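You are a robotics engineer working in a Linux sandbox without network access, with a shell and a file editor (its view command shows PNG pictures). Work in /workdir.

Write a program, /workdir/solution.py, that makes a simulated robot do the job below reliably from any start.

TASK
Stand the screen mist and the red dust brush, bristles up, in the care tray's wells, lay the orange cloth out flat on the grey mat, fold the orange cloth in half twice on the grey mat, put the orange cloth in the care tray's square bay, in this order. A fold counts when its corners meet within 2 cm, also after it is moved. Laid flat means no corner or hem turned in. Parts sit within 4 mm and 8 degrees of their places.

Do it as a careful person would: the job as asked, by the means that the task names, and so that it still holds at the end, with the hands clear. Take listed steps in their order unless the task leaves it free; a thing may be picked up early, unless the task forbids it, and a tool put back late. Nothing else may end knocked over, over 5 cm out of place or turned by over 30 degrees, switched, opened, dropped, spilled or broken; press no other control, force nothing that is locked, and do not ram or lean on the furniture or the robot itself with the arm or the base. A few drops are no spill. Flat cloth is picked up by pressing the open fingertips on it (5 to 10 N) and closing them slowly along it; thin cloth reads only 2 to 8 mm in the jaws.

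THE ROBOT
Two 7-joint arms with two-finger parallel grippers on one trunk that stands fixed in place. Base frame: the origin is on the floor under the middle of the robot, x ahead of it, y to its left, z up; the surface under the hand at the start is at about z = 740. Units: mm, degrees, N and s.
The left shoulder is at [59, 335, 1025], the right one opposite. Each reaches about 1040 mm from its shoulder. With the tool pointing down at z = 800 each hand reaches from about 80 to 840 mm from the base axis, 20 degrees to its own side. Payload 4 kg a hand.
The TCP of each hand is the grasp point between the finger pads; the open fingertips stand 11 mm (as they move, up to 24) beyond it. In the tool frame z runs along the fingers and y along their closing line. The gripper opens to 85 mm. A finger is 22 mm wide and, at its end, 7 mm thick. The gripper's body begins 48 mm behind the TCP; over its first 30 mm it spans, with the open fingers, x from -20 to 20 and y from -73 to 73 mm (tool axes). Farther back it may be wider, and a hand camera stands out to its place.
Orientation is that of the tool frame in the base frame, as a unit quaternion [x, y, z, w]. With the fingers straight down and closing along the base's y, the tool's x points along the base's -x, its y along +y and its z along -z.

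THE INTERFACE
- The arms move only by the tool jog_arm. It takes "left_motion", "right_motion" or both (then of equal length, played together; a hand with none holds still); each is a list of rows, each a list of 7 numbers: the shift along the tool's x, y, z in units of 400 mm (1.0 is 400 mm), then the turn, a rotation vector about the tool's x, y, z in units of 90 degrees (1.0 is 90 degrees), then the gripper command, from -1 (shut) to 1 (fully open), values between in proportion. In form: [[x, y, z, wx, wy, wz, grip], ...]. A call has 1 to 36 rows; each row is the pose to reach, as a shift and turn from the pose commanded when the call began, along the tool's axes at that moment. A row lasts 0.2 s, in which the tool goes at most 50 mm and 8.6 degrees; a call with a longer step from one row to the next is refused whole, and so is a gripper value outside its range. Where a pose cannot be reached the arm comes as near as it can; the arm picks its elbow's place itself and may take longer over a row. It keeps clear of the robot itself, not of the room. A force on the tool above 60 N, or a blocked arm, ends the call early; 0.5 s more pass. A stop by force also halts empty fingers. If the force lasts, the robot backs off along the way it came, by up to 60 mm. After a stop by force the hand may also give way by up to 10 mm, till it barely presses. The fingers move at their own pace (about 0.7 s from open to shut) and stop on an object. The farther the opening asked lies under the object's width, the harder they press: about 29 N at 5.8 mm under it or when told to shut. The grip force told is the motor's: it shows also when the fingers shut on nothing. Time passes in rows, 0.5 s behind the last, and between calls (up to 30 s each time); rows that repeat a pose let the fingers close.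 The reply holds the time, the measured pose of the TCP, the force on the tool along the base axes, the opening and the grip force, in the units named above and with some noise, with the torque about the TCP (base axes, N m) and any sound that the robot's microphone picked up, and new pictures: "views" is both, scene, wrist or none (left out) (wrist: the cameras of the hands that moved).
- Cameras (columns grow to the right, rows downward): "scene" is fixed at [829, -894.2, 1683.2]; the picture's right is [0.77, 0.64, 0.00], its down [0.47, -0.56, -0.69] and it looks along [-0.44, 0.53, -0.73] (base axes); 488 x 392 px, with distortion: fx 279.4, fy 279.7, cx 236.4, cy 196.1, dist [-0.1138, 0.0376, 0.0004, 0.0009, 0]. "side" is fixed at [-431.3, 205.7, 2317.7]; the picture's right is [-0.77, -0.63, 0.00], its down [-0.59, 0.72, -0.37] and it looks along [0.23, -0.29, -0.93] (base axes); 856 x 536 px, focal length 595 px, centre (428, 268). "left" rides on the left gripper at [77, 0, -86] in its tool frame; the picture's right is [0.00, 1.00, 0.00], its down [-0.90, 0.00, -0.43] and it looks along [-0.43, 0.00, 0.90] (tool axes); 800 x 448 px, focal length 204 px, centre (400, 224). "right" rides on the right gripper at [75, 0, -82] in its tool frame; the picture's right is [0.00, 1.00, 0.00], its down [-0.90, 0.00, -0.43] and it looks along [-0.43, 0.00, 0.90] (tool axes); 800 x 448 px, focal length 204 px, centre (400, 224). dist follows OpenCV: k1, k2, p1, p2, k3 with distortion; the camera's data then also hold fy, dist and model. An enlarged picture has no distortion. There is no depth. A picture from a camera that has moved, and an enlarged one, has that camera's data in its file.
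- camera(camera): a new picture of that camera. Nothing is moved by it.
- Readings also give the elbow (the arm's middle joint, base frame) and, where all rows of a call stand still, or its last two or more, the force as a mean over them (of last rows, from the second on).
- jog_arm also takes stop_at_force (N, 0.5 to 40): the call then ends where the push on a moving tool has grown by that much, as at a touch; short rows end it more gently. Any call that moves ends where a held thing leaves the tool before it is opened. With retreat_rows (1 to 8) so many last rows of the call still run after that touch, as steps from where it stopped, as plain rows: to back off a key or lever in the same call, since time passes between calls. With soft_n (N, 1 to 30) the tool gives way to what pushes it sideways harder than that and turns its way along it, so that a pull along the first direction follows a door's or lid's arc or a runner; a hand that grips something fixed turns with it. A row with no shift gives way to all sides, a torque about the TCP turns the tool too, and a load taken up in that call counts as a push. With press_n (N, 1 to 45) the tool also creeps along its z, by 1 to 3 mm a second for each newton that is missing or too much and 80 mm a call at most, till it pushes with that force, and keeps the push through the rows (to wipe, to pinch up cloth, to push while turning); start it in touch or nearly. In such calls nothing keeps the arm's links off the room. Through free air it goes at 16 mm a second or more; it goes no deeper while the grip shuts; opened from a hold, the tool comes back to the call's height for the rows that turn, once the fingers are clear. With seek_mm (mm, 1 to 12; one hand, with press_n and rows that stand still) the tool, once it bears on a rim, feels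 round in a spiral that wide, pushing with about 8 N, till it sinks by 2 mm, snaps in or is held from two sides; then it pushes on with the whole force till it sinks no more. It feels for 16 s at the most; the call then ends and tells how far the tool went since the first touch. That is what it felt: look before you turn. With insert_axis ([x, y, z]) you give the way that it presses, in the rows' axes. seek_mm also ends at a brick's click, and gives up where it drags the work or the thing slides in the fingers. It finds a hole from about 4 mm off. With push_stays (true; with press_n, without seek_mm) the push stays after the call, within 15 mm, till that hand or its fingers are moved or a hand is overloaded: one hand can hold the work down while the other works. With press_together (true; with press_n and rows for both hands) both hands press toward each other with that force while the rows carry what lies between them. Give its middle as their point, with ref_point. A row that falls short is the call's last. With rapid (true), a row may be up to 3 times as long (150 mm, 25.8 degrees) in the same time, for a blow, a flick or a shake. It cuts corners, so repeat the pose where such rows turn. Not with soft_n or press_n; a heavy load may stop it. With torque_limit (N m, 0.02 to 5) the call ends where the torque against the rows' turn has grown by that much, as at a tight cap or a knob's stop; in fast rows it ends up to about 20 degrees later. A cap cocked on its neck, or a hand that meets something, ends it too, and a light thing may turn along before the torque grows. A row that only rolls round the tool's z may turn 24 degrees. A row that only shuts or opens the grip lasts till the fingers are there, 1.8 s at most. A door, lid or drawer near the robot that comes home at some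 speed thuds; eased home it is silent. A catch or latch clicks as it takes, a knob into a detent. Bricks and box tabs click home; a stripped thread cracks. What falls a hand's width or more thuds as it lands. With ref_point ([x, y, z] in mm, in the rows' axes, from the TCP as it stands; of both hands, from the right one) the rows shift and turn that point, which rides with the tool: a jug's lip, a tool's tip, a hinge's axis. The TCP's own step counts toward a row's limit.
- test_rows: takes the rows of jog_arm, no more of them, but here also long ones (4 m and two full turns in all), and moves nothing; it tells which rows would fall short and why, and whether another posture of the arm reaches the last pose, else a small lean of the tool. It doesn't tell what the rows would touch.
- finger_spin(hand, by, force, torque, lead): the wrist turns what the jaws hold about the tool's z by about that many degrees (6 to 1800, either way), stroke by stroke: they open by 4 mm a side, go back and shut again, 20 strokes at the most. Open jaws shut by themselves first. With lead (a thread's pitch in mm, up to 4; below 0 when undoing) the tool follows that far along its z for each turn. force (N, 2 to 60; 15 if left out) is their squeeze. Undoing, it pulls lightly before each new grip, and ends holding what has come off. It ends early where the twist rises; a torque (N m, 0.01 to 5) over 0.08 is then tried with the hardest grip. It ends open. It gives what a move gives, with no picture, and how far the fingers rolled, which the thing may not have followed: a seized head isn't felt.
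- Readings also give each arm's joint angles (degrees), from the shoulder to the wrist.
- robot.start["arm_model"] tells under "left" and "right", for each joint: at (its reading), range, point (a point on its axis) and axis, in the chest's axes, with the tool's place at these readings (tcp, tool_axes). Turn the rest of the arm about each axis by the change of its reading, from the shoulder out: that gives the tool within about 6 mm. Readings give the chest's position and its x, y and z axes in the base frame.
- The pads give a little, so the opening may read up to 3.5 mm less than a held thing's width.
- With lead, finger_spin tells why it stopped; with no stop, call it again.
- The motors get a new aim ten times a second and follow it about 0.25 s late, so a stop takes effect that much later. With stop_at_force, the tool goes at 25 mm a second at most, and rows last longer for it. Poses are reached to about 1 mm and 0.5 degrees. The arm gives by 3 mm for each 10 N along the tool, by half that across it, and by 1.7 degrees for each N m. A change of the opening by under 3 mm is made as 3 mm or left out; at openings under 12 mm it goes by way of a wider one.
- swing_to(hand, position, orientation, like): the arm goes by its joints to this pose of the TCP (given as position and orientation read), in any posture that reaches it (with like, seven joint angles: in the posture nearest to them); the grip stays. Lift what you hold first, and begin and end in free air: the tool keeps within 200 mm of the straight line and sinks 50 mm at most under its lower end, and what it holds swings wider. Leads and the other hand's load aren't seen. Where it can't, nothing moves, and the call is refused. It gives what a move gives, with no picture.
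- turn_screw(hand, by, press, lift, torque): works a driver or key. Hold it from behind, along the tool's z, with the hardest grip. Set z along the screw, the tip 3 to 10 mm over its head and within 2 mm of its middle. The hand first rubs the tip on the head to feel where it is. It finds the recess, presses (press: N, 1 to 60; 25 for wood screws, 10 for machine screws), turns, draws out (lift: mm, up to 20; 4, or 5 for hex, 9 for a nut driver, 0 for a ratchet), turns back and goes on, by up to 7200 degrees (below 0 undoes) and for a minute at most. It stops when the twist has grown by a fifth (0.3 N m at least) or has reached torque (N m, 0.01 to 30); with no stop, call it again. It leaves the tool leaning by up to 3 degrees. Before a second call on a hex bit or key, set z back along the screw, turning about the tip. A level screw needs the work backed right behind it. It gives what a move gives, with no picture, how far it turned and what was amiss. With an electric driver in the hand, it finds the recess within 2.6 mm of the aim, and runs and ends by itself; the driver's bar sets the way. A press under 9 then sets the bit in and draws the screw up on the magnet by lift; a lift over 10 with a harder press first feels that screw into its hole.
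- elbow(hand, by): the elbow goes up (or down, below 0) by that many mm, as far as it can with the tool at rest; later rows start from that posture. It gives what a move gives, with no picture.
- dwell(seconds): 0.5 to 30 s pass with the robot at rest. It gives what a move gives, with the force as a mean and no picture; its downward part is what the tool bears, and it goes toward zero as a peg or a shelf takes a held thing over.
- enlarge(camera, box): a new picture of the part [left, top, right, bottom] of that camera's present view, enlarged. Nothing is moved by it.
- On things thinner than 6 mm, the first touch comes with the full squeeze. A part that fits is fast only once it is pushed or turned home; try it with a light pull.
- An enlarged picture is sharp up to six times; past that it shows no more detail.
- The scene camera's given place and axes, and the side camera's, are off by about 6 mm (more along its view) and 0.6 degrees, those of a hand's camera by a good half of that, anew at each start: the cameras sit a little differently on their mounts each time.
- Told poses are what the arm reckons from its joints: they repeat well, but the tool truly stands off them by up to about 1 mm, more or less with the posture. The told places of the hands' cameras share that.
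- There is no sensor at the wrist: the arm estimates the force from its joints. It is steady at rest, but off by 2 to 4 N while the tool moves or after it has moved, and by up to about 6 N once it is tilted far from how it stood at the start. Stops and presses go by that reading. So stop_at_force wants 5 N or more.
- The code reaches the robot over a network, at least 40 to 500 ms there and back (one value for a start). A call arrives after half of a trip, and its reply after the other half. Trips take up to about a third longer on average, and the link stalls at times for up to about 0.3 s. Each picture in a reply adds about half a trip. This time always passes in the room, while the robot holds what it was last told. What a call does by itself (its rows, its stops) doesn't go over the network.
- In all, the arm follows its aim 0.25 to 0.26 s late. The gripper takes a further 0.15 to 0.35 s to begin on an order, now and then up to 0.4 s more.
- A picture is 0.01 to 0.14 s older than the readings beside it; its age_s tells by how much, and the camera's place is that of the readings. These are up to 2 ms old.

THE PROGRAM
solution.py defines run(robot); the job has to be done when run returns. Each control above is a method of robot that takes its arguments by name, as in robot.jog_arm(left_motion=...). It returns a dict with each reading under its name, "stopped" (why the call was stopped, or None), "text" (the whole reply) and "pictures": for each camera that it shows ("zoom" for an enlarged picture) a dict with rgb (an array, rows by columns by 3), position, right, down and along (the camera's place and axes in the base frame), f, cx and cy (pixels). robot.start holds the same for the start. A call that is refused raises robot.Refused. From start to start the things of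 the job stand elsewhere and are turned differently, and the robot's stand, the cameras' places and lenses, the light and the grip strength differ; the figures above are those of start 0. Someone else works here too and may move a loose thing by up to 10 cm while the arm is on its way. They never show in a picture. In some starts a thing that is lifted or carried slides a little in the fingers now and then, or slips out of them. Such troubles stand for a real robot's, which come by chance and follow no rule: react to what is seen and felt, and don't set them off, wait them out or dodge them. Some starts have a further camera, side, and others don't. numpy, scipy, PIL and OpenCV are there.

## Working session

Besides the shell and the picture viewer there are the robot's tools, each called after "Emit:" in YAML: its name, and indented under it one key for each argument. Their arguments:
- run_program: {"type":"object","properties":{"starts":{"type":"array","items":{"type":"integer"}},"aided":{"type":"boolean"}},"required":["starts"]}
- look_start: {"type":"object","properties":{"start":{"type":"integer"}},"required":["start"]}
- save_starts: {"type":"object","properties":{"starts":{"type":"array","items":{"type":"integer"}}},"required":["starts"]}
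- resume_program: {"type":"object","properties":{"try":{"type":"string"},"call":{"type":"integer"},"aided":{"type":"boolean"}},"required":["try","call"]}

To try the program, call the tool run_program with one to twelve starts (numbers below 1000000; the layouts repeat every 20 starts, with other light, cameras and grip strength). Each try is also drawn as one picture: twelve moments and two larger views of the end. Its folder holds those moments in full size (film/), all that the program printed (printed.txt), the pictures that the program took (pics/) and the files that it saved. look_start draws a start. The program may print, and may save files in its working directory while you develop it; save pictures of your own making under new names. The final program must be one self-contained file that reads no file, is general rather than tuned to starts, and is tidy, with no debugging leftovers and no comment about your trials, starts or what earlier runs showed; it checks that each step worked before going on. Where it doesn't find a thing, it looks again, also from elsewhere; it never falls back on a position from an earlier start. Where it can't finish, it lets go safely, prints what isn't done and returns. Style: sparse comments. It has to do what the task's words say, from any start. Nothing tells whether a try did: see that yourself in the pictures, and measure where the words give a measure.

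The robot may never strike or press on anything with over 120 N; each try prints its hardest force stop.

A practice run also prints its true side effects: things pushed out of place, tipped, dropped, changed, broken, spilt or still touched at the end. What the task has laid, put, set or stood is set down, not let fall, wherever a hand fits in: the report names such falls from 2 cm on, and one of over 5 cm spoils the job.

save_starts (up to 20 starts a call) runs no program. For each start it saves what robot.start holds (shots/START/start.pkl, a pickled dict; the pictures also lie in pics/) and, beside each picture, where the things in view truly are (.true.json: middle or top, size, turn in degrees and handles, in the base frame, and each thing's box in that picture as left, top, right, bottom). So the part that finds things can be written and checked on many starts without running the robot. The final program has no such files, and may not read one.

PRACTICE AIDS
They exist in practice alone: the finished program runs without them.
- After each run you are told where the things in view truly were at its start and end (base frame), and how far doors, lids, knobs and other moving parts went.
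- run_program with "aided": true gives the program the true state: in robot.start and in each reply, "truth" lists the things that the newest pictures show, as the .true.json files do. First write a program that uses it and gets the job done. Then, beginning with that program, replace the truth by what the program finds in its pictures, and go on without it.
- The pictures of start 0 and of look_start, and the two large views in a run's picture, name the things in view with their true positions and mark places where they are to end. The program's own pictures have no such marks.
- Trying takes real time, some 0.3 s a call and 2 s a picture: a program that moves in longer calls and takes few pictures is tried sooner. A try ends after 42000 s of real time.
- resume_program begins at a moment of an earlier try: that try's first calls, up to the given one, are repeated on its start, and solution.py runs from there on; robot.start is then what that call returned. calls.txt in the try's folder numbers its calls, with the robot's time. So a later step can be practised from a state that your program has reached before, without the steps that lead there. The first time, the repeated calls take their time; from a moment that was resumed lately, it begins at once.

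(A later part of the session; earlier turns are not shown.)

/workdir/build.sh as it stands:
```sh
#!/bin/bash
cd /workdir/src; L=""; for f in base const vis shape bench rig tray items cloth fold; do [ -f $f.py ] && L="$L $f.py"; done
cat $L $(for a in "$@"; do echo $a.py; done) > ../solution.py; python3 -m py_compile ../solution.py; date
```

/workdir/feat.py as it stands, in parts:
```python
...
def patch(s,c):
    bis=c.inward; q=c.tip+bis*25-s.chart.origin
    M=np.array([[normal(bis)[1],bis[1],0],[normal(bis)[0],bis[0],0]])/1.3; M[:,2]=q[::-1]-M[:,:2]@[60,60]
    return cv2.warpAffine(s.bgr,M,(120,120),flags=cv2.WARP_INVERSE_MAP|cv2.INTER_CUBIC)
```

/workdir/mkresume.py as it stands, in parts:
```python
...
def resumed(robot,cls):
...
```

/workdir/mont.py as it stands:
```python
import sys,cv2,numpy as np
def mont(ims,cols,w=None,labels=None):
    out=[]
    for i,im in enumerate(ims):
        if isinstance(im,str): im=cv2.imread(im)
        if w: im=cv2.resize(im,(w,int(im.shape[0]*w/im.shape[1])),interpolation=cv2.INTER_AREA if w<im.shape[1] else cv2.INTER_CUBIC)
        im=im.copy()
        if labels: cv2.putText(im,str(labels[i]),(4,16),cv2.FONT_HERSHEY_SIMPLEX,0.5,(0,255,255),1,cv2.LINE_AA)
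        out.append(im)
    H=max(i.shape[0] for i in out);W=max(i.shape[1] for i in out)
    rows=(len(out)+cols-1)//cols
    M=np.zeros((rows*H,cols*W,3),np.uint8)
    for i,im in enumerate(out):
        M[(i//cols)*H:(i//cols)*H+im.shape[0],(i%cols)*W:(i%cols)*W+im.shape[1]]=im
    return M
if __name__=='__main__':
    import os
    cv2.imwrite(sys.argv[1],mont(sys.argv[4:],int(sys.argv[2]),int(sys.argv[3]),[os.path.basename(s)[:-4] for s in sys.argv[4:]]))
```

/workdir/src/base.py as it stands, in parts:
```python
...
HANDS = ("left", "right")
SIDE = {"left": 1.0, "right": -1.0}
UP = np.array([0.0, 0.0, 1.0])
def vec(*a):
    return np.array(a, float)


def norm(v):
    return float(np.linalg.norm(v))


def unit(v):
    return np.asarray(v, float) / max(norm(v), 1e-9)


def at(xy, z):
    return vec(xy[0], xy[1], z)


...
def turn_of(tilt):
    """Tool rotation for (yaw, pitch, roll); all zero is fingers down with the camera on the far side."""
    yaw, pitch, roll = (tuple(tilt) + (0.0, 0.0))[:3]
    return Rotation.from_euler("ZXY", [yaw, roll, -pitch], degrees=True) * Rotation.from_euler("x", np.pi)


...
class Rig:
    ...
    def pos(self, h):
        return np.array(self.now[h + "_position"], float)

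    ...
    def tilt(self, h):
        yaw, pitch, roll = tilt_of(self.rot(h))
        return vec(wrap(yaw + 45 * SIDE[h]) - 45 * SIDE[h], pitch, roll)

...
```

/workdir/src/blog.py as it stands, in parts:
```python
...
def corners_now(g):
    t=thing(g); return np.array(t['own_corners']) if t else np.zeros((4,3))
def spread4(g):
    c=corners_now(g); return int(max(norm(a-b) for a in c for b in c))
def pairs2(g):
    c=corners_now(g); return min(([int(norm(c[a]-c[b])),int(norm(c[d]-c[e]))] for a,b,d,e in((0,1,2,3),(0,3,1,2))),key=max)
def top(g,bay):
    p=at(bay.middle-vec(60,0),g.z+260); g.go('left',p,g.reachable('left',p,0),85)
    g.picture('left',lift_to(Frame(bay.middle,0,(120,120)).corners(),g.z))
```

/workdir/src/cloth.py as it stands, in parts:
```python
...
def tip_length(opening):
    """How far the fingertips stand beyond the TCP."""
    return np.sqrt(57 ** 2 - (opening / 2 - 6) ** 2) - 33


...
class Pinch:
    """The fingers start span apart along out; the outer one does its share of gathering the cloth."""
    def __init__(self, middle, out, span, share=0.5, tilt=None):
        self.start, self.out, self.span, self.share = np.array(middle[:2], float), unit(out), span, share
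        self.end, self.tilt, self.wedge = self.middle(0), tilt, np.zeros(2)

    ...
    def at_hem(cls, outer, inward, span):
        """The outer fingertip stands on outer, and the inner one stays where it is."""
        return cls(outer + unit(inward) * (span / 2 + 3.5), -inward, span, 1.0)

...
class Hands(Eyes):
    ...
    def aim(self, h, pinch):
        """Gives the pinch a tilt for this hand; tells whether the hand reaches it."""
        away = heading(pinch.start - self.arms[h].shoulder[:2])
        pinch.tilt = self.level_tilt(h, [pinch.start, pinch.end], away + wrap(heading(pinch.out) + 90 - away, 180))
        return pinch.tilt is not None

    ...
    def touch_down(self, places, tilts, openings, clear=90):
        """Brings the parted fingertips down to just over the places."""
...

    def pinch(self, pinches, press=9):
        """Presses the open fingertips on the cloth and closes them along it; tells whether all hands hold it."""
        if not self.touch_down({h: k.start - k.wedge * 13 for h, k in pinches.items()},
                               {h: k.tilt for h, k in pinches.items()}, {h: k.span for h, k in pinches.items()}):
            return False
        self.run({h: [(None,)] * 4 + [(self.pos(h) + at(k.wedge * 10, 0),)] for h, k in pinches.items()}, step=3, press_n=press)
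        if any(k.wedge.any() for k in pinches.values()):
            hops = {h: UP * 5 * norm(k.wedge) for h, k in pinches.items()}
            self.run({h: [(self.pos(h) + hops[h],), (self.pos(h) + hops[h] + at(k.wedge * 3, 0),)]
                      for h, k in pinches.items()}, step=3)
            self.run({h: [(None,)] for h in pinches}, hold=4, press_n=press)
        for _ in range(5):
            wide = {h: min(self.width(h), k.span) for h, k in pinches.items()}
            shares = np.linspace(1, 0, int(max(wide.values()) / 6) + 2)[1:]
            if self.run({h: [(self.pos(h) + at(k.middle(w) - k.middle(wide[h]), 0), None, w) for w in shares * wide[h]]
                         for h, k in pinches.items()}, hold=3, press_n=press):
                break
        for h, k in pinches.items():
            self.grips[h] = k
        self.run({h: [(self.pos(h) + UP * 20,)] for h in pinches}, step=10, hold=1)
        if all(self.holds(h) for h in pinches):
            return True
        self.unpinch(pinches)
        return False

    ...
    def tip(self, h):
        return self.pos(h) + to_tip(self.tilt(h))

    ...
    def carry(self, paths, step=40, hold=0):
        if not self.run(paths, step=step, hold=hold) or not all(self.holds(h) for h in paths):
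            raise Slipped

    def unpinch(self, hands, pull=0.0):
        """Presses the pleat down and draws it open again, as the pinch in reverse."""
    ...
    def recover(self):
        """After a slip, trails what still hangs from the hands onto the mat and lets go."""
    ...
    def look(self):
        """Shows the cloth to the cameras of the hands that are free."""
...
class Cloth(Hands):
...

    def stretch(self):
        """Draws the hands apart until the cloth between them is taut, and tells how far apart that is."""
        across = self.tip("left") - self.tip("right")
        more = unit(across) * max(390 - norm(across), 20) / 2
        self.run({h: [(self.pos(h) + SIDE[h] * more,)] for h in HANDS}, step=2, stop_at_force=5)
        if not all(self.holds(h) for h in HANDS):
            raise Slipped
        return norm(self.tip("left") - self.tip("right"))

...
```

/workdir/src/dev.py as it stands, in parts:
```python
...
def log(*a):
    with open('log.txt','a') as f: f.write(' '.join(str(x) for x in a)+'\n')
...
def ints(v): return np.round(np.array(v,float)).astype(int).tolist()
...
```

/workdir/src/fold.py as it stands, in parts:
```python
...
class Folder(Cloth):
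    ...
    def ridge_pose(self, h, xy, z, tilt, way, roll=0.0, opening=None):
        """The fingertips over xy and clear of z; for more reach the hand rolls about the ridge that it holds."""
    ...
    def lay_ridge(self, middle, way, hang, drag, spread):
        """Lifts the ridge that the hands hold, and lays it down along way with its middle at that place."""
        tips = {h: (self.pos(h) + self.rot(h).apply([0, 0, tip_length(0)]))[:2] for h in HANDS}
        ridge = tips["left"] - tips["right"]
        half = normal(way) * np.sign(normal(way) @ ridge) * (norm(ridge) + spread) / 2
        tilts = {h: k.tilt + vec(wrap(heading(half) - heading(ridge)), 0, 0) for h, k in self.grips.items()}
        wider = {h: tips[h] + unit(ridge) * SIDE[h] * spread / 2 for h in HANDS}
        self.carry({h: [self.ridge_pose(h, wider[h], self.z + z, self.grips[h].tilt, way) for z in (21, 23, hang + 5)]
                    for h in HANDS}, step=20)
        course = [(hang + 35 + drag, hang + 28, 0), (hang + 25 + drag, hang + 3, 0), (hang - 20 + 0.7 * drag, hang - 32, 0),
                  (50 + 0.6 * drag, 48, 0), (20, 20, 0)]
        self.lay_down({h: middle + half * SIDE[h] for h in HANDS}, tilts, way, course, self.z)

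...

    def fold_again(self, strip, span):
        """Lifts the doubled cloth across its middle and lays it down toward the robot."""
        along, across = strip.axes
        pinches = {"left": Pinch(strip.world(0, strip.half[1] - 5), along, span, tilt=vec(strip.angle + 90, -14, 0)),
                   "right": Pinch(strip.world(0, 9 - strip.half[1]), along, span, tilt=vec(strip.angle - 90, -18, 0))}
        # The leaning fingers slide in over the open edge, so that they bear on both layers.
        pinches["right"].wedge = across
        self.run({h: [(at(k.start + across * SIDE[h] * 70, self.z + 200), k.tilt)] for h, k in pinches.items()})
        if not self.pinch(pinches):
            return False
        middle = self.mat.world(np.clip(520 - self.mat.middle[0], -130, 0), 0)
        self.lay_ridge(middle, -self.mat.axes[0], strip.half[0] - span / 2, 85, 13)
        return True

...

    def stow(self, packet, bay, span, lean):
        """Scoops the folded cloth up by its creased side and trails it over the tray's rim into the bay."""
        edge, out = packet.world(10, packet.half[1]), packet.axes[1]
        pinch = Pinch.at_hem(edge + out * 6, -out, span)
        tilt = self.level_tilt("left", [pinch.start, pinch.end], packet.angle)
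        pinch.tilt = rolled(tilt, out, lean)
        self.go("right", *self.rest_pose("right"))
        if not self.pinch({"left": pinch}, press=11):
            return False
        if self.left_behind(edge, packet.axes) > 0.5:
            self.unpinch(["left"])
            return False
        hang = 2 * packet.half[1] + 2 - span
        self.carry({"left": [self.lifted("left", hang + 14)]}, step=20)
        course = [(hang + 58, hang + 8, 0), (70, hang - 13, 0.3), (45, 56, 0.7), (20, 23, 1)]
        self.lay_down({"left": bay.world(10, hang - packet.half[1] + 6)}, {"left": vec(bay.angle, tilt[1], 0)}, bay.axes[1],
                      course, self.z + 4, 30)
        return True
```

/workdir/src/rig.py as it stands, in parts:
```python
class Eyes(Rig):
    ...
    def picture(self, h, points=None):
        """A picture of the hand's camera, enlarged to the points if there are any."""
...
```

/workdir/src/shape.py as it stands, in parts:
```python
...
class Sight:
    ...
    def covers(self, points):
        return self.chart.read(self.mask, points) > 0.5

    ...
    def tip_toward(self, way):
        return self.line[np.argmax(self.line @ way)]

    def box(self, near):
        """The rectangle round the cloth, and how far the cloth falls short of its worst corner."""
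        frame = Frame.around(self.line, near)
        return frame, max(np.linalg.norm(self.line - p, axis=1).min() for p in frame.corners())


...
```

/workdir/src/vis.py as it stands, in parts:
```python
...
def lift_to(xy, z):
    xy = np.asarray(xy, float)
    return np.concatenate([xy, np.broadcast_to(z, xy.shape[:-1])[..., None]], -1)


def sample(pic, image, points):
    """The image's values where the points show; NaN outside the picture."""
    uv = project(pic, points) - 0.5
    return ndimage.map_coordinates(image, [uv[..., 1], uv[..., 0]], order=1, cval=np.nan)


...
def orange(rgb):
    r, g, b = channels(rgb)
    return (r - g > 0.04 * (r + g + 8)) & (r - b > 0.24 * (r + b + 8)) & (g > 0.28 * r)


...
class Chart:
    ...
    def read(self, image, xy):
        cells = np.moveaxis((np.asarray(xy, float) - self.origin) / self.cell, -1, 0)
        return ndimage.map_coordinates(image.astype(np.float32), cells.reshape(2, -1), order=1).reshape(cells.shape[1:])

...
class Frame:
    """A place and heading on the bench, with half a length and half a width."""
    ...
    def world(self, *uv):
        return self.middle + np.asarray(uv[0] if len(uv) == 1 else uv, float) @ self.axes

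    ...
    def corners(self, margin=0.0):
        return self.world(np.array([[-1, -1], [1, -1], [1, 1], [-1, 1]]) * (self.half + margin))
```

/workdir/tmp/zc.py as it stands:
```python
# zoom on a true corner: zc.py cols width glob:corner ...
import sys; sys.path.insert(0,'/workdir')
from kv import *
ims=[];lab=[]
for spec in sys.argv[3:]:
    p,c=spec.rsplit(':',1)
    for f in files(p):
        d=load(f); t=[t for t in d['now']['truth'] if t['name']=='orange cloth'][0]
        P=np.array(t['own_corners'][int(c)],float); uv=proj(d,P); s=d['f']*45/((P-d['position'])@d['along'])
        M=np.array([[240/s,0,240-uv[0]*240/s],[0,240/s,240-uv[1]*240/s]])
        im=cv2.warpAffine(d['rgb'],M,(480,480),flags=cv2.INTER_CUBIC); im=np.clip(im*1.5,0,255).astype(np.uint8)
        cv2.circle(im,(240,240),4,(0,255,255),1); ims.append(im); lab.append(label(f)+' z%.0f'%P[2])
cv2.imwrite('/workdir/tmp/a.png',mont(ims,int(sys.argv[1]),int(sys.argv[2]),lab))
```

View /workdir/tmp/a.png

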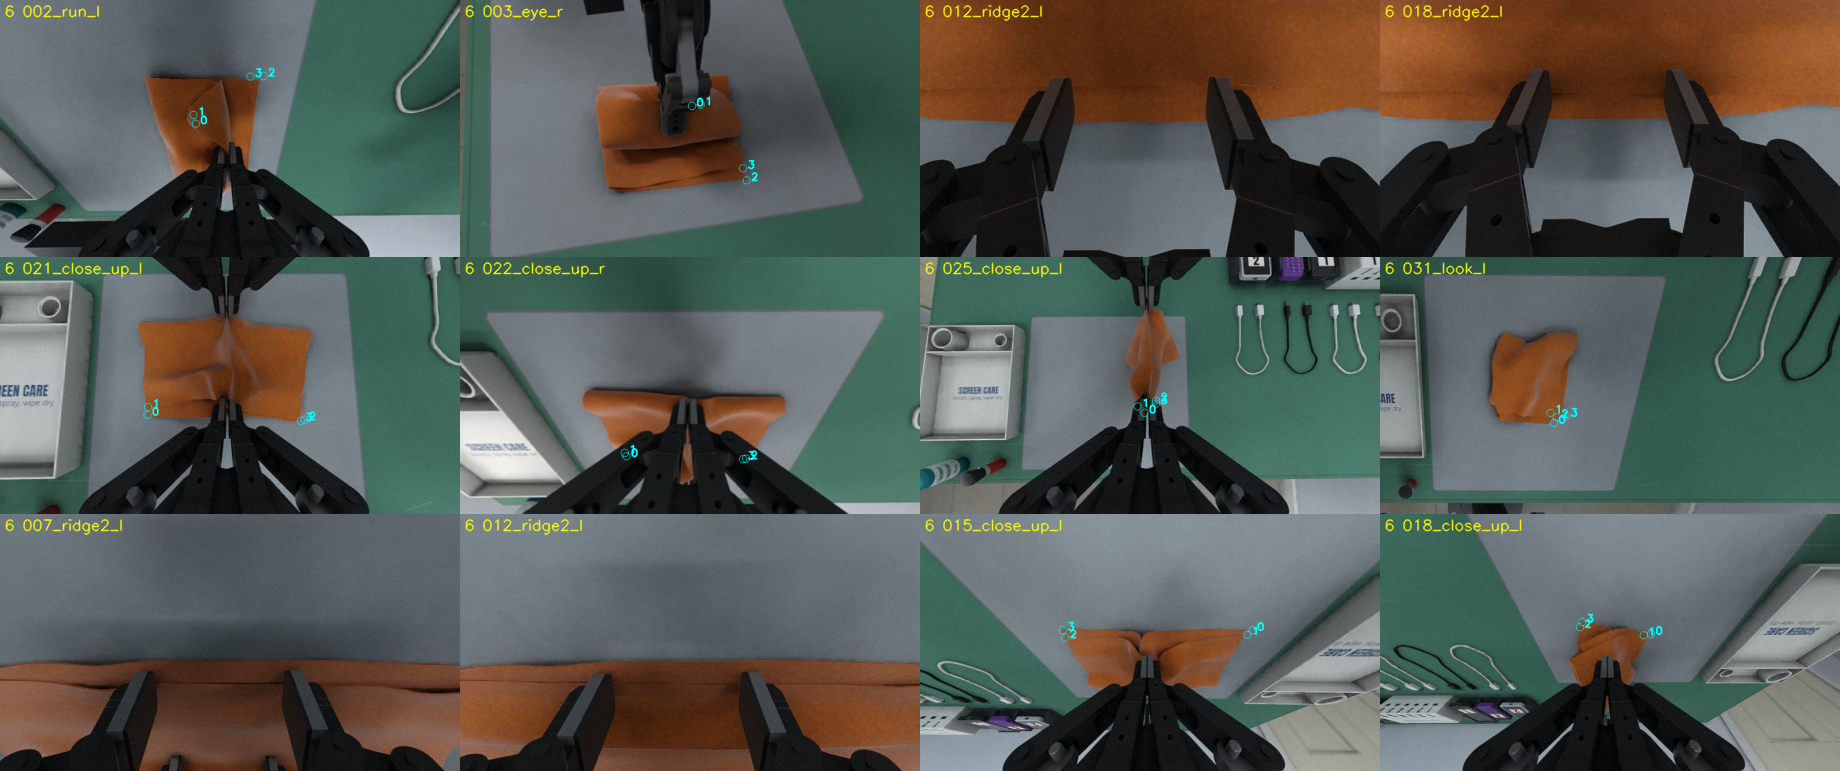

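```bash
cd /workdir && python3 - <<'EOF'
import re
s=open('src/cloth.py').read()
s=s.replace("self.end, self.tilt, self.wedge = self.middle(0), tilt, np.zeros(2)","self.end, self.tilt = self.middle(0), tilt")
a=s.index("    def pinch(self, pinches, press=9):"); b=s.index("        for _ in range(5):\n            wide")
s=s[:a]+'''    def pinch(self, pinches, press=9):
        """Presses the open fingertips on the cloth and closes them along it; tells whether all hands hold it."""
        if not self.touch_down({h: k.start for h, k in pinches.items()}, {h: k.tilt for h, k in pinches.items()},
                               {h: k.span for h, k in pinches.items()}):
            return False
        self.run({h: [(None,)] for h in pinches}, hold=4, press_n=press)
        return self.gather(pinches, press)

    def gather(self, pinches, press=9):
'''+s[b:]
s=s.replace('''    def stretch(self):''','''    def stretch(self, most=390):''').replace('more = unit(across) * max(390 - norm(across), 20) / 2','more = unit(across) * max(most - norm(across), 6) / 2')
open('src/cloth.py','w').write(s)
s=open('src/fold.py').read()
a=s.index("    def fold_again("); b=s.index("    def stow(")
s=s[:a]+'''    def bare_lower_layer(self, pinches, slide):
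        """A flat fingertip draws the upper layer back from the open edge, then rocks onto the lower one."""
        def heel(h, pitch):
            return turn_of((pinches[h].tilt[0], pitch)).apply([11, 0, tip_length(pinches[h].span)])

        first = {"left": -25.0, "right": -6.0}
        inward = unit(pinches["left"].start - pinches["right"].start)
        shifts = {"left": inward * 0, "right": inward * slide}
        if not self.touch_down({h: k.start - shifts[h] for h, k in pinches.items()},
                               {h: vec(k.tilt[0], first[h], 0) for h, k in pinches.items()}, {h: k.span for h, k in pinches.items()}):
            return False
        self.run({h: [(None,)] * 5 + [(self.pos(h) + at(shifts[h], 0),)] for h in HANDS}, step=3, press_n=7)
        WATCH(self)
        self.run({h: [(self.pos(h) + heel(h, first[h]) - heel(h, k.tilt[1]), k.tilt)] for h, k in pinches.items()},
                 turn=3, hold=2, press_n=9)
        WATCH(self)
        return True

    def fold_again(self, strip, span, depth):
        """Lifts the doubled cloth across its middle and lays it down toward the robot."""
        along, across = strip.axes
        edge = strip.world(0, -strip.half[1])
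        pinches = {"left": Pinch(strip.world(0, strip.half[1] - 5), along, span, tilt=vec(strip.angle + 90, -14, 0)),
                   "right": Pinch(edge + across * depth, along, span, tilt=vec(strip.angle - 90, -20, 0))}
        self.run({h: [(at(k.start + across * SIDE[h] * 70, self.z + 200), k.tilt)] for h, k in pinches.items()})
        if not (self.bare_lower_layer(pinches, depth + 10) and self.gather(pinches)):
            return False
        WATCH(self)
        width = norm(self.tip("left") - self.tip("right"))
        spread = self.stretch(width + 16) - width
        log('SPREAD BY', spread)
        self.carry({h: [(self.pos(h) + UP * 35 - at(across, 0) * SIDE[h],)] for h in HANDS}, step=15)
        self.left_behind("right", Frame(edge + across * 14, strip.angle, (6, 6)))
        middle = self.mat.world(np.clip(520 - self.mat.middle[0], -130, 0), 0)
        self.lay_ridge(middle, -self.mat.axes[0], strip.half[0] - span / 2, 85, 0)
        return True

    def left_behind(self, h, patch):
        """The share of this patch of the mat that cloth still covers."""
        points = patch.world(np.mgrid[-1:1:7j, -1:1:7j].reshape(2, -1).T * patch.half)
        pic = self.picture(h)
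        return np.nanmean(sample(pic, orange(pic["rgb"]) * 1.0, lift_to(points, self.z + 1)))

'''+s[b:]
s=s.replace('self.left_behind(edge, packet.axes)','self.left_behind("left", Frame(edge + vec(22, -11) @ packet.axes, packet.angle, (8, 5)))')
s=s.replace('''        wider = {h: tips[h] + unit(ridge) * SIDE[h] * spread / 2 for h in HANDS}
        self.carry({h: [self.ridge_pose(h, wider[h], self.z + z, self.grips[h].tilt, way) for z in (21, 23, hang + 5)]
                    for h in HANDS}, step=20)
''','''        wider = {h: tips[h] + unit(ridge) * SIDE[h] * spread / 2 for h in HANDS}
        self.carry({h: [self.ridge_pose(h, wider[h], self.z + hang + 5, self.grips[h].tilt, way)] for h in HANDS}, step=20)
        WATCH(self)
''')
open('src/fold.py','w').write(s)
EOF
cat >> src/blog.py <<'EOF'
def WATCH(g): pass
def ticket():
    try:
        n=int(open('/workdir/tmp/counter').read()); open('/workdir/tmp/counter','w').write(str(n+1)); return n
    except Exception as e:
        log('NOCOUNTER',e); return 0
def close(g,h,p,r=45):
    g.picture(h,lift_to(Frame(p,0,(r,r)).corners(),g.z))
EOF
cat > src/exp17.py <<'EOF'

def WATCH(g): g.picture('right')
def fold2(g):
    m=g.mat; bay=Frame(m.world(-11,310),m.angle,(95,95))
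    st=g.look().box(m.angle)[0]; log('FOLD1',pairs2(g))
    if not g.fold_again(st,46,5): return
    pk=g.look().box(m.angle)[0]; log('FOLD2',spread4(g),ints(corners_now(g)))
    if spread4(g)>40: return
    if g.stow(pk,bay,52,3): top(g,bay); log('STOWED',spread4(g),ints(corners_now(g)-at(bay.middle,744)))
def remedy(g,ci,h,sy):
    m=g.mat
    for n in range(3):
        s=g.look(); sq,gap=s.box(m.angle); c=sq.world(sq.half*(1,sy)); log('DEFECT',n,round(gap,1),ints(corners_now(g)[ci]-at(c,740)))
        if gap<10: return
        inward=unit(sq.middle-c); tip=s.tip_toward(-inward)
        if n==0: k=Pinch.at_hem(tip-inward*6,inward,51)
        if n==1: k=Pinch.at_hem(c-sq.axes[1]*sy*4-sq.axes[0]*12,-sq.axes[1]*sy,51)
        if n==2: k=Pinch.at_hem(c+sq.axes[0]*5-sq.axes[1]*sy*12,-sq.axes[0],51)
        if not g.aim(h,k): log('NOREACH'); continue
        if g.pinch({h:k}):
            g.picture(h); g.run({h:[(g.pos(h)+UP*30-at(inward,0)*0,)]},step=15); g.picture(h); g.unpinch([h],12)
    s=g.look(); sq,gap=s.box(m.angle); log('DEFECT end',round(gap,1))
def run(robot):
    g=resumed(robot,Folder)
    try:
        if 'start8' in g.name: remedy(g,3,'left',1)
        elif 'start12' in g.name: remedy(g,2,'right',-1)
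        else: fold2(g)
    except Slipped: log('SLIPPED'); g.recover(); g.look()
EOF
python3 mkresume.py 043_start1:123 043_start5:109 043_start8:139 043_start12:114 036_start6:119; ./build.sh dev resume blog exp17 guard; grep -n -B3 'FOLD1' runs/036_start6/log.txt | cut -c1-100; grep -n -E '^ *(12[0-4]|10[89]|139|114) ' runs/043_start1/calls.txt | cut -c1-100 | head; head -3 runs/036_start6/calls.txt | cut -c1-100; tail -3 runs/036_start6/calls.txt | cut -c1-100
```

```text
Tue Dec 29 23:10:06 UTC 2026
18-#13 243.1s/336 jog_ look<box | l [426,144,1059] [0,8,0] w85.1 F[0,-1,0] | r [427,-187,1060] [0,8,
19-#14 Nones/338 enla look<box C[[666,-72,741],[369,-74,741],[368,-76,742],[664,-73,741]] 0.51
20-#15 Nones/339 enla look<box C[[666,-72,741],[369,-74,741],[368,-76,742],[664,-73,741]] 0.51
21:FOLD1 [517, -3] 0 [149, 75] 0.49 [[666, -72, 741], [369, -74, 741], [368, -76, 742], [664, -73, 7
108:108 218.0 s enlarge
109:109 218.2 s enlarge
114:114 227.5 s jog_arm
120:120 248.6 s jog_arm
121:121 251.4 s jog_arm
122:122 251.6 s enlarge
123:123 251.8 s enlarge
124:124 255.4 s jog_arm
139:139 288.0 s enlarge
1 9.1 s swing_to
2 17.7 s swing_to
3 18.5 s jog_arm
137 281.9 s jog_arm
138 282.0 s enlarge
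139 282.2 s enlarge
```

Emit:
resume_program:
  try: "043_start1"
  call: 123
  aided: true

```text
start 1: the program ran to its end; ended at 300 s after 26 calls; force stops 0; side effects: none; picture: runs/044_start1/film.png
truly, at the start (base frame, mm): screen mist middle [346.0, 287.0, 785.0], turned -65.0 degrees; red dust brush middle [365.0, 223.0, 768.0], turned 102.0 degrees; orange cloth middle [401.0, -263.0, 764.0], its own corners [[405.0, -269.0, 740.0], [388.0, -363.0, 741.0], [408.0, -234.0, 778.0], [436.0, -170.0, 741.0]], 23% lying open; grey mat top [518.0, 5.0, 740.0], turned -90.0 degrees; care tray's square bay top [507.0, 315.0, 744.0], turned -90.0 degrees; white charging lead middle [617.0, -360.0, 742.0]; care tray middle [538.0, 315.0, 755.0], turned -90.0 degrees; small flat plug middle [716.0, -334.0, 744.0], turned -90.0 degrees; wide plug middle [717.0, -386.0, 744.0], turned -90.0 degrees; black charging lead middle [618.0, -484.0, 742.0]
truly, at the end (base frame, mm): screen mist middle [346.0, 287.0, 785.0], turned -65.0 degrees; red dust brush middle [365.0, 223.0, 768.0], turned 102.0 degrees; orange cloth middle [568.0, 14.0, 743.0], its own corners [[641.0, -54.0, 747.0], [638.0, -51.0, 741.0], [639.0, -49.0, 741.0], [643.0, -53.0, 746.0]], 27% lying open; grey mat top [518.0, 5.0, 740.0], turned -90.0 degrees; care tray's square bay top [507.0, 315.0, 744.0], turned -90.0 degrees; care tray middle [538.0, 315.0, 755.0], turned -90.0 degrees; white charging lead middle [617.0, -360.0, 742.0]
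```

Emit:
resume_program:
  try: "043_start8"
  call: 139
  aided: true

```text
start 8: the program ran to its end; ended at 324 s after 45 calls; force stops 0; side effects: none; picture: runs/045_start8/film.png
truly, at the start (base frame, mm): screen mist middle [463.0, 374.0, 785.0], turned 45.0 degrees; red dust brush middle [436.0, 273.0, 768.0], turned -87.0 degrees; orange cloth middle [511.0, -223.0, 764.0], its own corners [[523.0, -224.0, 741.0], [524.0, -322.0, 741.0], [491.0, -205.0, 803.0], [552.0, -113.0, 745.0]], 24% lying open; grey mat top [618.0, 55.0, 740.0], turned -90.0 degrees; care tray's square bay top [607.0, 365.0, 744.0], turned -90.0 degrees; care tray middle [638.0, 365.0, 755.0], turned -90.0 degrees
truly, at the end (base frame, mm): screen mist middle [463.0, 374.0, 785.0], turned 45.0 degrees; red dust brush middle [436.0, 273.0, 768.0], turned -87.0 degrees; orange cloth middle [620.0, 53.0, 741.0], its own corners [[760.0, -96.0, 743.0], [464.0, -90.0, 741.0], [483.0, 206.0, 741.0], [734.0, 156.0, 753.0]], 98% lying open; grey mat top [618.0, 55.0, 740.0], turned -90.0 degrees; care tray's square bay top [607.0, 365.0, 744.0], turned -90.0 degrees; care tray middle [638.0, 365.0, 755.0], turned -90.0 degrees; white charging lead middle [717.0, -310.0, 742.0]
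```

```bash
cd /workdir; ls runs | tail -3; for d in runs/044* runs/045*; do echo == $d; ls -l --time-style=full-iso $d/solution.py $d/log.txt | cut -c30-; cut -c1-250 $d/log.txt | tail -n +3; done
```

```text
043_start8
044_start1
045_start8
== runs/044_start1
0 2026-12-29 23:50:06.754464697 +0000 runs/044_start1/log.txt
2 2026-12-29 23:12:10.243923673 +0000 runs/044_start1/solution.py
#1 253.2s/1824 jog_ look<_lk | l [428,146,1058] [0,8,0] w85.2 F[1,0,0] | r [429,-184,1059] [0,8,0] w85.2 F[1,1,0] C[[667,-57,745],[371,-63,747],[370,-63,741],[667,-58,744]] 0.51
#2 Nones/1825 enla look<_lk C[[667,-57,745],[371,-63,747],[370,-63,741],[667,-58,744]] 0.51
#3 Nones/1827 enla look<_lk C[[667,-57,745],[371,-63,747],[370,-63,741],[667,-58,744]] 0.51
OPEN 49/51 box [2, 7] 0 [150.7, 74.5] gap 4.6 fill 0.985
FOLD1 [1, 6]
#4 257.7s/1835 jog_ fold_again<fold2 | l [518,151,938] [91,-14,0] w85.2 F[0,1,1] | r [522,-128,938] [-90,-20,0] w85.2 F[0,-1,2] C[[667,-57,745],[371,-63,747],[370,-63,741],[667,-58,744]] 0.51
#5 259.9s/1839 jog_ touch_down<bare_lower_layer | l [520,82,813] [91,-25,0] w46.4 F[-1,0,0] | r [521,-62,810] [-89,-6,0] w46.4 F[1,1,1] C[[667,-57,745],[371,-63,747],[370,-63,741],[667,-58,744]] 0.51
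#6 261.1s/1843 jog_ touch_down<bare_lower_layer | l [519,81,766] [91,-25,0] w46.4 F[0,0,0] | r [520,-63,765] [-90,-6,0] w46.4 F[2,1,1] C[[667,-57,745],[371,-63,747],[370,-63,741],[667,-58,744]] 0.51
#7 264.0s/1869 jog_ bare_lower_layer<fold_again | l [520,81,764] [91,-25,0] w46.4 F[-1,3,6] T0.02 r0.1 | r [522,-51,764] [-90,-6,0] w46.4 F[2,-5,7] T-0.26 r0.0 C[[664,-57,745],[375,-63,746],[371,-63,741],[666,-58,745]] 0.51
#8 Nones/1872 came WATCH<bare_lower_layer C[[664,-57,745],[375,-63,746],[371,-63,741],[666,-58,745]] 0.51
#9 266.3s/1896 jog_ bare_lower_layer<fold_again | l [520,76,764] [91,-14,0] w46.8 F[0,4,8] T0.40 r-0.2 | r [522,-56,764] [-89,-20,0] w46.8 F[1,-2,8] T-0.45 r0.1 C[[664,-57,745],[374,-63,746],[371,-63,741],[666,-58,745]] 0.51
#10 Nones/1898 came WATCH<bare_lower_layer C[[664,-57,745],[374,-63,746],[371,-63,741],[666,-58,745]] 0.51
#11 276.1s/2032 jog_ gather<fold_again | l [520,73,767] [91,-14,0] w6.4 F[-2,0,9] T-0.13 r-0.4 | r [519,-54,767] [-89,-21,0] w5.6 F[-2,-1,8] T-0.28 r0.0 C[[648,-51,744],[390,-56,747],[386,-58,741],[649,-53,744]] 0.45
#12 277.9s/2053 jog_ gather<fold_again | l [519,74,781] [91,-14,0] w2.4 F[0,-1,0] | r [520,-55,782] [-89,-20,0] w4.8 F[2,-1,0] C[[648,-51,745],[394,-57,746],[390,-59,741],[649,-53,744]] 0.44
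#13 Nones/2056 came WATCH<fold_again C[[648,-51,745],[394,-57,747],[390,-59,741],[649,-53,744]] 0.44
#14 279.5s/2075 jog_ stretch<fold_again | l [519,82,781] [91,-14,0] w2.4 F[0,-1,0] | r [521,-62,782] [-89,-20,0] w4.8 F[2,2,0] C[[648,-51,745],[395,-57,746],[391,-59,741],[649,-53,745]] 0.45
>> stretch 151.02
SPREAD BY 15.063612082016931
#15 280.8s/2089 jog_ carry<fold_again | l [520,81,816] [91,-14,0] w2.4 F[-1,0,-1] | r [520,-61,817] [-89,-20,0] w4.8 F[1,-1,0] C[[632,-53,745],[410,-58,746],[405,-60,741],[634,-55,745]] 0.4
#16 Nones/2091 came left_behind<fold_again C[[632,-53,745],[410,-58,746],[405,-60,741],[634,-55,745]] 0.4
>> left_behind 0.0
#17 282.6s/2112 jog_ carry<lay_ridge | l [519,81,897] [91,-14,0] w2.4 F[0,0,0] | r [520,-61,898] [-89,-20,0] w4.8 F[0,0,0] C[[541,-51,746],[506,-56,748],[510,-58,741],[543,-50,743]] 0.08
#18 Nones/2115 came WATCH<lay_ridge C[[541,-51,745],[506,-56,748],[509,-58,741],[543,-50,742]] 0.09
#19 285.7s/2150 jog_ carry<lay_down | l [762,76,920] [91,-14,-9] w2.4 F[0,0,1] | r [764,-67,919] [-89,-20,6] w4.8 F[2,0,1] C[[768,-57,765],[744,-60,769],[752,-62,760],[764,-56,761]] 0.07
#20 290.0s/2202 jog_ carry<lay_down | l [524,76,778] [91,-14,-1] w4.0 F[6,0,9] | r [518,-66,772] [-89,-20,0] w5.2 F[3,0,2] C[[648,-63,746],[642,-59,741],[647,-59,742],[650,-63,746]] 0.25
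SLIPPED
#21 291.8s/2229 jog_ recover | l [514,77,776] [90,-1,0] w4.4 F[4,-3,8] | r [513,-68,776] [-89,0,0] w2.4 F[1,4,0] C[[641,-58,746],[638,-55,741],[640,-54,741],[643,-58,746]] 0.26
#22 295.4s/2262 jog_ let_go<recover | l [514,76,779] [90,-1,0] w50.0 F[0,0,-1] | r [513,-68,776] [-89,0,0] w50.0 F[0,2,0] C[[641,-54,747],[638,-51,741],[639,-49,741],[643,-53,746]] 0.27
#23 296.4s/2267 jog_ rise<let_go | l [512,79,849] [90,0,1] w50.0 F[0,2,-1] | r [512,-68,858] [-89,0,0] w50.0 F[1,1,0] C[[641,-54,747],[638,-51,741],[639,-49,741],[643,-53,746]] 0.27
>> recover None
#24 299.9s/2273 jog_ look<_lk | l [428,146,1059] [0,8,0] w84.8 F[0,0,-1] | r [428,-184,1058] [0,8,0] w85.2 F[0,2,0] C[[641,-54,747],[638,-51,741],[639,-49,741],[643,-53,746]] 0.27
#25 Nones/2274 enla look<_lk C[[641,-54,747],[638,-51,741],[639,-49,741],[643,-53,746]] 0.27
#26 Nones/2275 enla look<_lk C[[641,-54,747],[638,-51,741],[639,-49,741],[643,-53,746]] 0.27
OPEN 25/27 box [51, 14] 1 [75.2, 76.7] gap 10.8 fill 0.966
== runs/045_start8
8 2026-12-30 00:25:11.635926611 +0000 runs/045_start8/log.txt
2 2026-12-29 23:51:56.290845503 +0000 runs/045_start8/solution.py
#1 259.0s/1687 jog_ look<_lk | l [527,194,1060] [0,8,0] w84.8 F[-3,-1,2] | r [527,-135,1059] [0,8,0] w85.3 F[1,-3,0] C[[756,-101,742],[463,-91,741],[479,205,741],[756,178,741]] 1.0
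#2 Nones/1688 enla look<_lk C[[756,-101,742],[463,-91,741],[479,205,741],[756,178,741]] 1.0
#3 Nones/1689 enla look<_lk C[[756,-101,742],[463,-91,741],[479,205,741],[756,178,741]] 1.0
OPEN 98/100 box [2, -2] -2 [149.7, 149.9] gap 16.8 fill 0.972
DEFECT 0 16.8 [-19, -17, 1]
   PINCH left start [755, 162] out 42 span 51 share 1.0 tilt [-48, 0, 0]
#4 262.2s/1695 jog_ touch_down<pinch | l [755,162,812] [-48,0,0] w50.8 F[1,-2,1] C[[756,-101,742],[463,-91,741],[479,205,741],[756,178,741]] 1.0
#5 263.4s/1699 jog_ touch_down<pinch | l [754,162,762] [-48,0,0] w50.8 F[-2,-2,3] C[[756,-101,742],[463,-91,741],[479,205,741],[756,178,741]] 1.0
#6 265.0s/1709 jog_ pinch<remedy | l [754,162,762] [-48,0,0] w51.2 F[-4,-1,9] T0.13 r-0.3 C[[756,-101,742],[463,-91,741],[479,205,741],[756,178,741]] 1.0
#7 268.1s/1730 jog_ gather<pinch | l [738,146,765] [-48,0,0] w2.0 F[2,2,8] T-0.02 r0.3 C[[756,-101,742],[463,-90,741],[479,205,741],[729,157,743]] 0.98
#8 269.3s/1740 jog_ gather<pinch | l [735,145,778] [-48,0,0] w2.0 F[0,-2,1] C[[756,-101,742],[463,-91,741],[479,205,741],[726,155,756]] 0.98
>> pinch True
#9 Nones/1742 came remedy C[[756,-101,742],[463,-91,741],[479,205,741],[726,155,756]] 0.98
#10 270.6s/1750 jog_ remedy | l [734,146,808] [-48,0,0] w2.0 F[-1,-2,1] C[[756,-100,742],[463,-91,741],[479,205,741],[726,156,786]] 0.97
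#11 Nones/1753 came remedy C[[756,-100,743],[463,-91,741],[479,205,741],[726,156,785]] 0.97
#12 272.4s/1765 jog_ unpinch<remedy | l [735,146,766] [-48,0,0] w2.0 F[-1,-1,2] C[[756,-100,743],[463,-91,741],[479,205,741],[727,156,744]] 0.98
#13 273.8s/1774 jog_ unpinch<remedy | l [735,146,765] [-48,0,0] w2.0 F[-2,-1,5] T0.12 r-0.1 C[[756,-100,743],[463,-91,741],[479,205,741],[727,156,743]] 0.98
#14 276.8s/1794 jog_ unpinch<remedy | l [765,172,762] [-48,0,0] w56.4 F[0,0,4] T-0.21 r-0.2 C[[756,-100,742],[463,-91,741],[479,205,741],[735,161,740]] 1.0
#15 277.8s/1799 jog_ unpinch<remedy | l [765,172,790] [-48,0,0] w56.4 F[-1,-1,0] C[[756,-100,742],[463,-91,741],[479,205,741],[735,160,741]] 1.0
#16 280.6s/1803 jog_ look<_lk | l [526,196,1060] [0,8,0] w85.3 F[-1,0,3] | r [527,-135,1060] [0,8,0] w85.3 F[0,-2,0] C[[756,-100,742],[463,-91,741],[479,205,741],[735,160,741]] 1.0
#17 Nones/1804 enla look<_lk C[[756,-100,742],[463,-91,741],[479,205,741],[735,160,741]] 1.0
#18 Nones/1806 enla look<_lk C[[756,-100,742],[463,-91,741],[479,205,741],[735,160,741]] 1.0
OPEN 96/100 box [2, -3] -2 [149.6, 149.1] gap 34.9 fill 0.965
DEFECT 1 34.9 [-40, -34, 1]
   PINCH left start [761, 162] out 87 span 51 share 1.0 tilt [-3, 2, 0]
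#19 283.7s/1811 jog_ touch_down<pinch | l [765,162,811] [-3,2,0] w51.2 F[0,-2,1] C[[756,-100,742],[463,-91,741],[479,205,741],[735,160,741]] 1.0
#20 284.9s/1814 jog_ touch_down<pinch | l [763,161,763] [-3,2,0] w51.2 F[-1,-1,2] C[[756,-100,742],[463,-91,741],[479,205,741],[734,158,746]] 1.0
#21 286.6s/1822 jog_ pinch<remedy | l [763,160,762] [-3,2,0] w51.7 F[-4,0,8] T-0.39 r-0.2 C[[756,-100,742],[463,-91,741],[479,205,741],[734,158,746]] 1.0
#22 289.6s/1838 jog_ gather<pinch | l [762,137,765] [-3,2,0] w1.5 F[-3,0,10] T0.24 r0.0 C[[756,-100,742],[463,-91,741],[479,205,741],[730,140,751]] 0.98
#23 290.8s/1845 jog_ gather<pinch | l [762,136,779] [-3,2,0] w1.5 F[-1,-2,-1] C[[756,-100,742],[463,-91,741],[479,206,741],[730,139,764]] 0.98
>> pinch True
#24 Nones/1847 came remedy C[[756,-100,742],[463,-91,741],[479,206,741],[730,139,764]] 0.98
#25 292.1s/1854 jog_ remedy | l [762,136,809] [-3,2,0] w1.5 F[-1,0,1] C[[758,-99,743],[464,-90,741],[484,206,741],[731,139,794]] 0.95
#26 Nones/1856 came remedy C[[758,-99,743],[464,-90,741],[484,206,741],[731,139,795]] 0.96
#27 293.9s/1866 jog_ unpinch<remedy | l [762,135,767] [-3,2,0] w1.5 F[-2,-1,0] C[[758,-99,744],[464,-90,741],[483,206,741],[731,139,753]] 0.96
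#28 295.4s/1875 jog_ unpinch<remedy | l [762,136,766] [-3,2,0] w1.5 F[-1,-1,6] T0.21 r0.0 C[[758,-99,744],[464,-90,741],[483,206,741],[731,139,753]] 0.96
#29 298.4s/1893 jog_ unpinch<remedy | l [764,174,761] [-3,2,0] w56.8 F[-3,-4,5] T0.10 r-0.2 C[[759,-97,742],[464,-90,741],[483,206,741],[734,159,751]] 0.98
#30 299.4s/1898 jog_ unpinch<remedy | l [764,175,789] [-3,2,0] w56.4 F[0,-2,1] C[[760,-96,742],[464,-90,741],[483,206,741],[733,159,752]] 0.98
#31 302.2s/1903 jog_ look<_lk | l [526,196,1060] [0,8,0] w85.3 F[0,-1,1] | r [526,-135,1059] [0,8,0] w85.3 F[-1,-2,0] C[[760,-96,742],[464,-90,741],[483,206,741],[733,159,752]] 0.98
#32 Nones/1905 enla look<_lk C[[760,-96,742],[464,-90,741],[483,206,741],[733,159,752]] 0.98
#33 Nones/1906 enla look<_lk C[[760,-96,742],[464,-90,741],[483,206,741],[733,159,752]] 0.98
OPEN 94/98 box [1, -3] -2 [149.3, 148.1] gap 40.2 fill 0.948
DEFECT 2 40.2 [-41, -34, 12]
   PINCH left start [749, 182] out -2 span 51 share 1.0 tilt [-93, 0, 0]
#34 306.3s/1913 jog_ touch_down<pinch | l [748,182,808] [-92,0,0] w51.2 F[1,0,2] C[[760,-96,742],[464,-90,741],[483,206,741],[733,159,752]] 0.98
#35 307.7s/1918 jog_ touch_down<pinch | l [749,182,764] [-93,0,0] w51.2 F[1,-1,1] C[[760,-96,743],[464,-90,741],[483,206,741],[733,157,752]] 0.98
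#36 309.3s/1928 jog_ pinch<remedy | l [750,182,762] [-93,0,0] w51.7 F[-2,0,10] T0.05 r-0.5 C[[760,-96,743],[464,-90,741],[483,206,741],[733,158,752]] 0.98
#37 312.3s/1945 jog_ gather<pinch | l [727,183,765] [-93,0,0] w0.0 F[2,-1,8] T0.01 r0.2 C[[760,-96,743],[464,-90,741],[483,206,741],[734,158,752]] 0.98
#38 313.5s/1951 jog_ gather<pinch | l [724,184,779] [-93,0,0] w0.0 F[0,-2,0] C[[760,-96,743],[464,-90,741],[483,206,741],[733,157,752]] 0.98
#39 314.5s/1955 jog_ unpinch<gather | l [724,184,767] [-93,0,0] w0.0 F[-1,-1,2] C[[760,-96,743],[464,-90,741],[483,206,741],[733,157,752]] 0.98
#40 315.9s/1964 jog_ unpinch<gather | l [724,183,765] [-93,0,0] w0.0 F[-2,-1,5] T0.17 r-0.2 C[[760,-96,743],[464,-90,741],[483,206,741],[733,158,752]] 0.98
#41 318.6s/1981 jog_ unpinch<gather | l [752,182,761] [-93,0,0] w56.8 F[-3,1,5] T0.29 r-0.2 C[[760,-96,743],[464,-90,741],[483,206,741],[734,158,752]] 0.98
#42 319.6s/1985 jog_ unpinch<gather | l [752,182,790] [-93,0,0] w56.8 F[-2,0,2] C[[760,-96,743],[464,-90,741],[483,206,741],[734,156,753]] 0.98
>> pinch False
#43 323.2s/1991 jog_ look<_lk | l [526,196,1059] [0,8,0] w85.3 F[-1,-1,1] | r [526,-135,1060] [0,8,0] w85.3 F[0,-1,1] C[[760,-96,743],[464,-90,741],[483,206,741],[734,156,753]] 0.98
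#44 Nones/1992 enla look<_lk C[[760,-96,743],[464,-90,741],[483,206,741],[734,156,753]] 0.98
#45 Nones/1993 enla look<_lk C[[760,-96,743],[464,-90,741],[483,206,741],[734,156,753]] 0.98
OPEN 94/98 box [2, -3] -2 [148.9, 148.0] gap 40.1 fill 0.953
DEFECT end 40.1
```

```bash
cd /workdir; sed -i "s/im=cv2.warpAffine(d\['rgb'\]/im=cv2.warpAffine(d['bgr']/; s/\*45\//*60\//" tmp/zc.py; python3 tmp/zc.py 5 330 '045_start8/k0*:3'; cp tmp/a.png tmp/b.png; python3 kv.py 4 460 '044_start1/k00[8]*' '044_start1/k01*' '044_start1/k02*'
```

```text
(no output)
```

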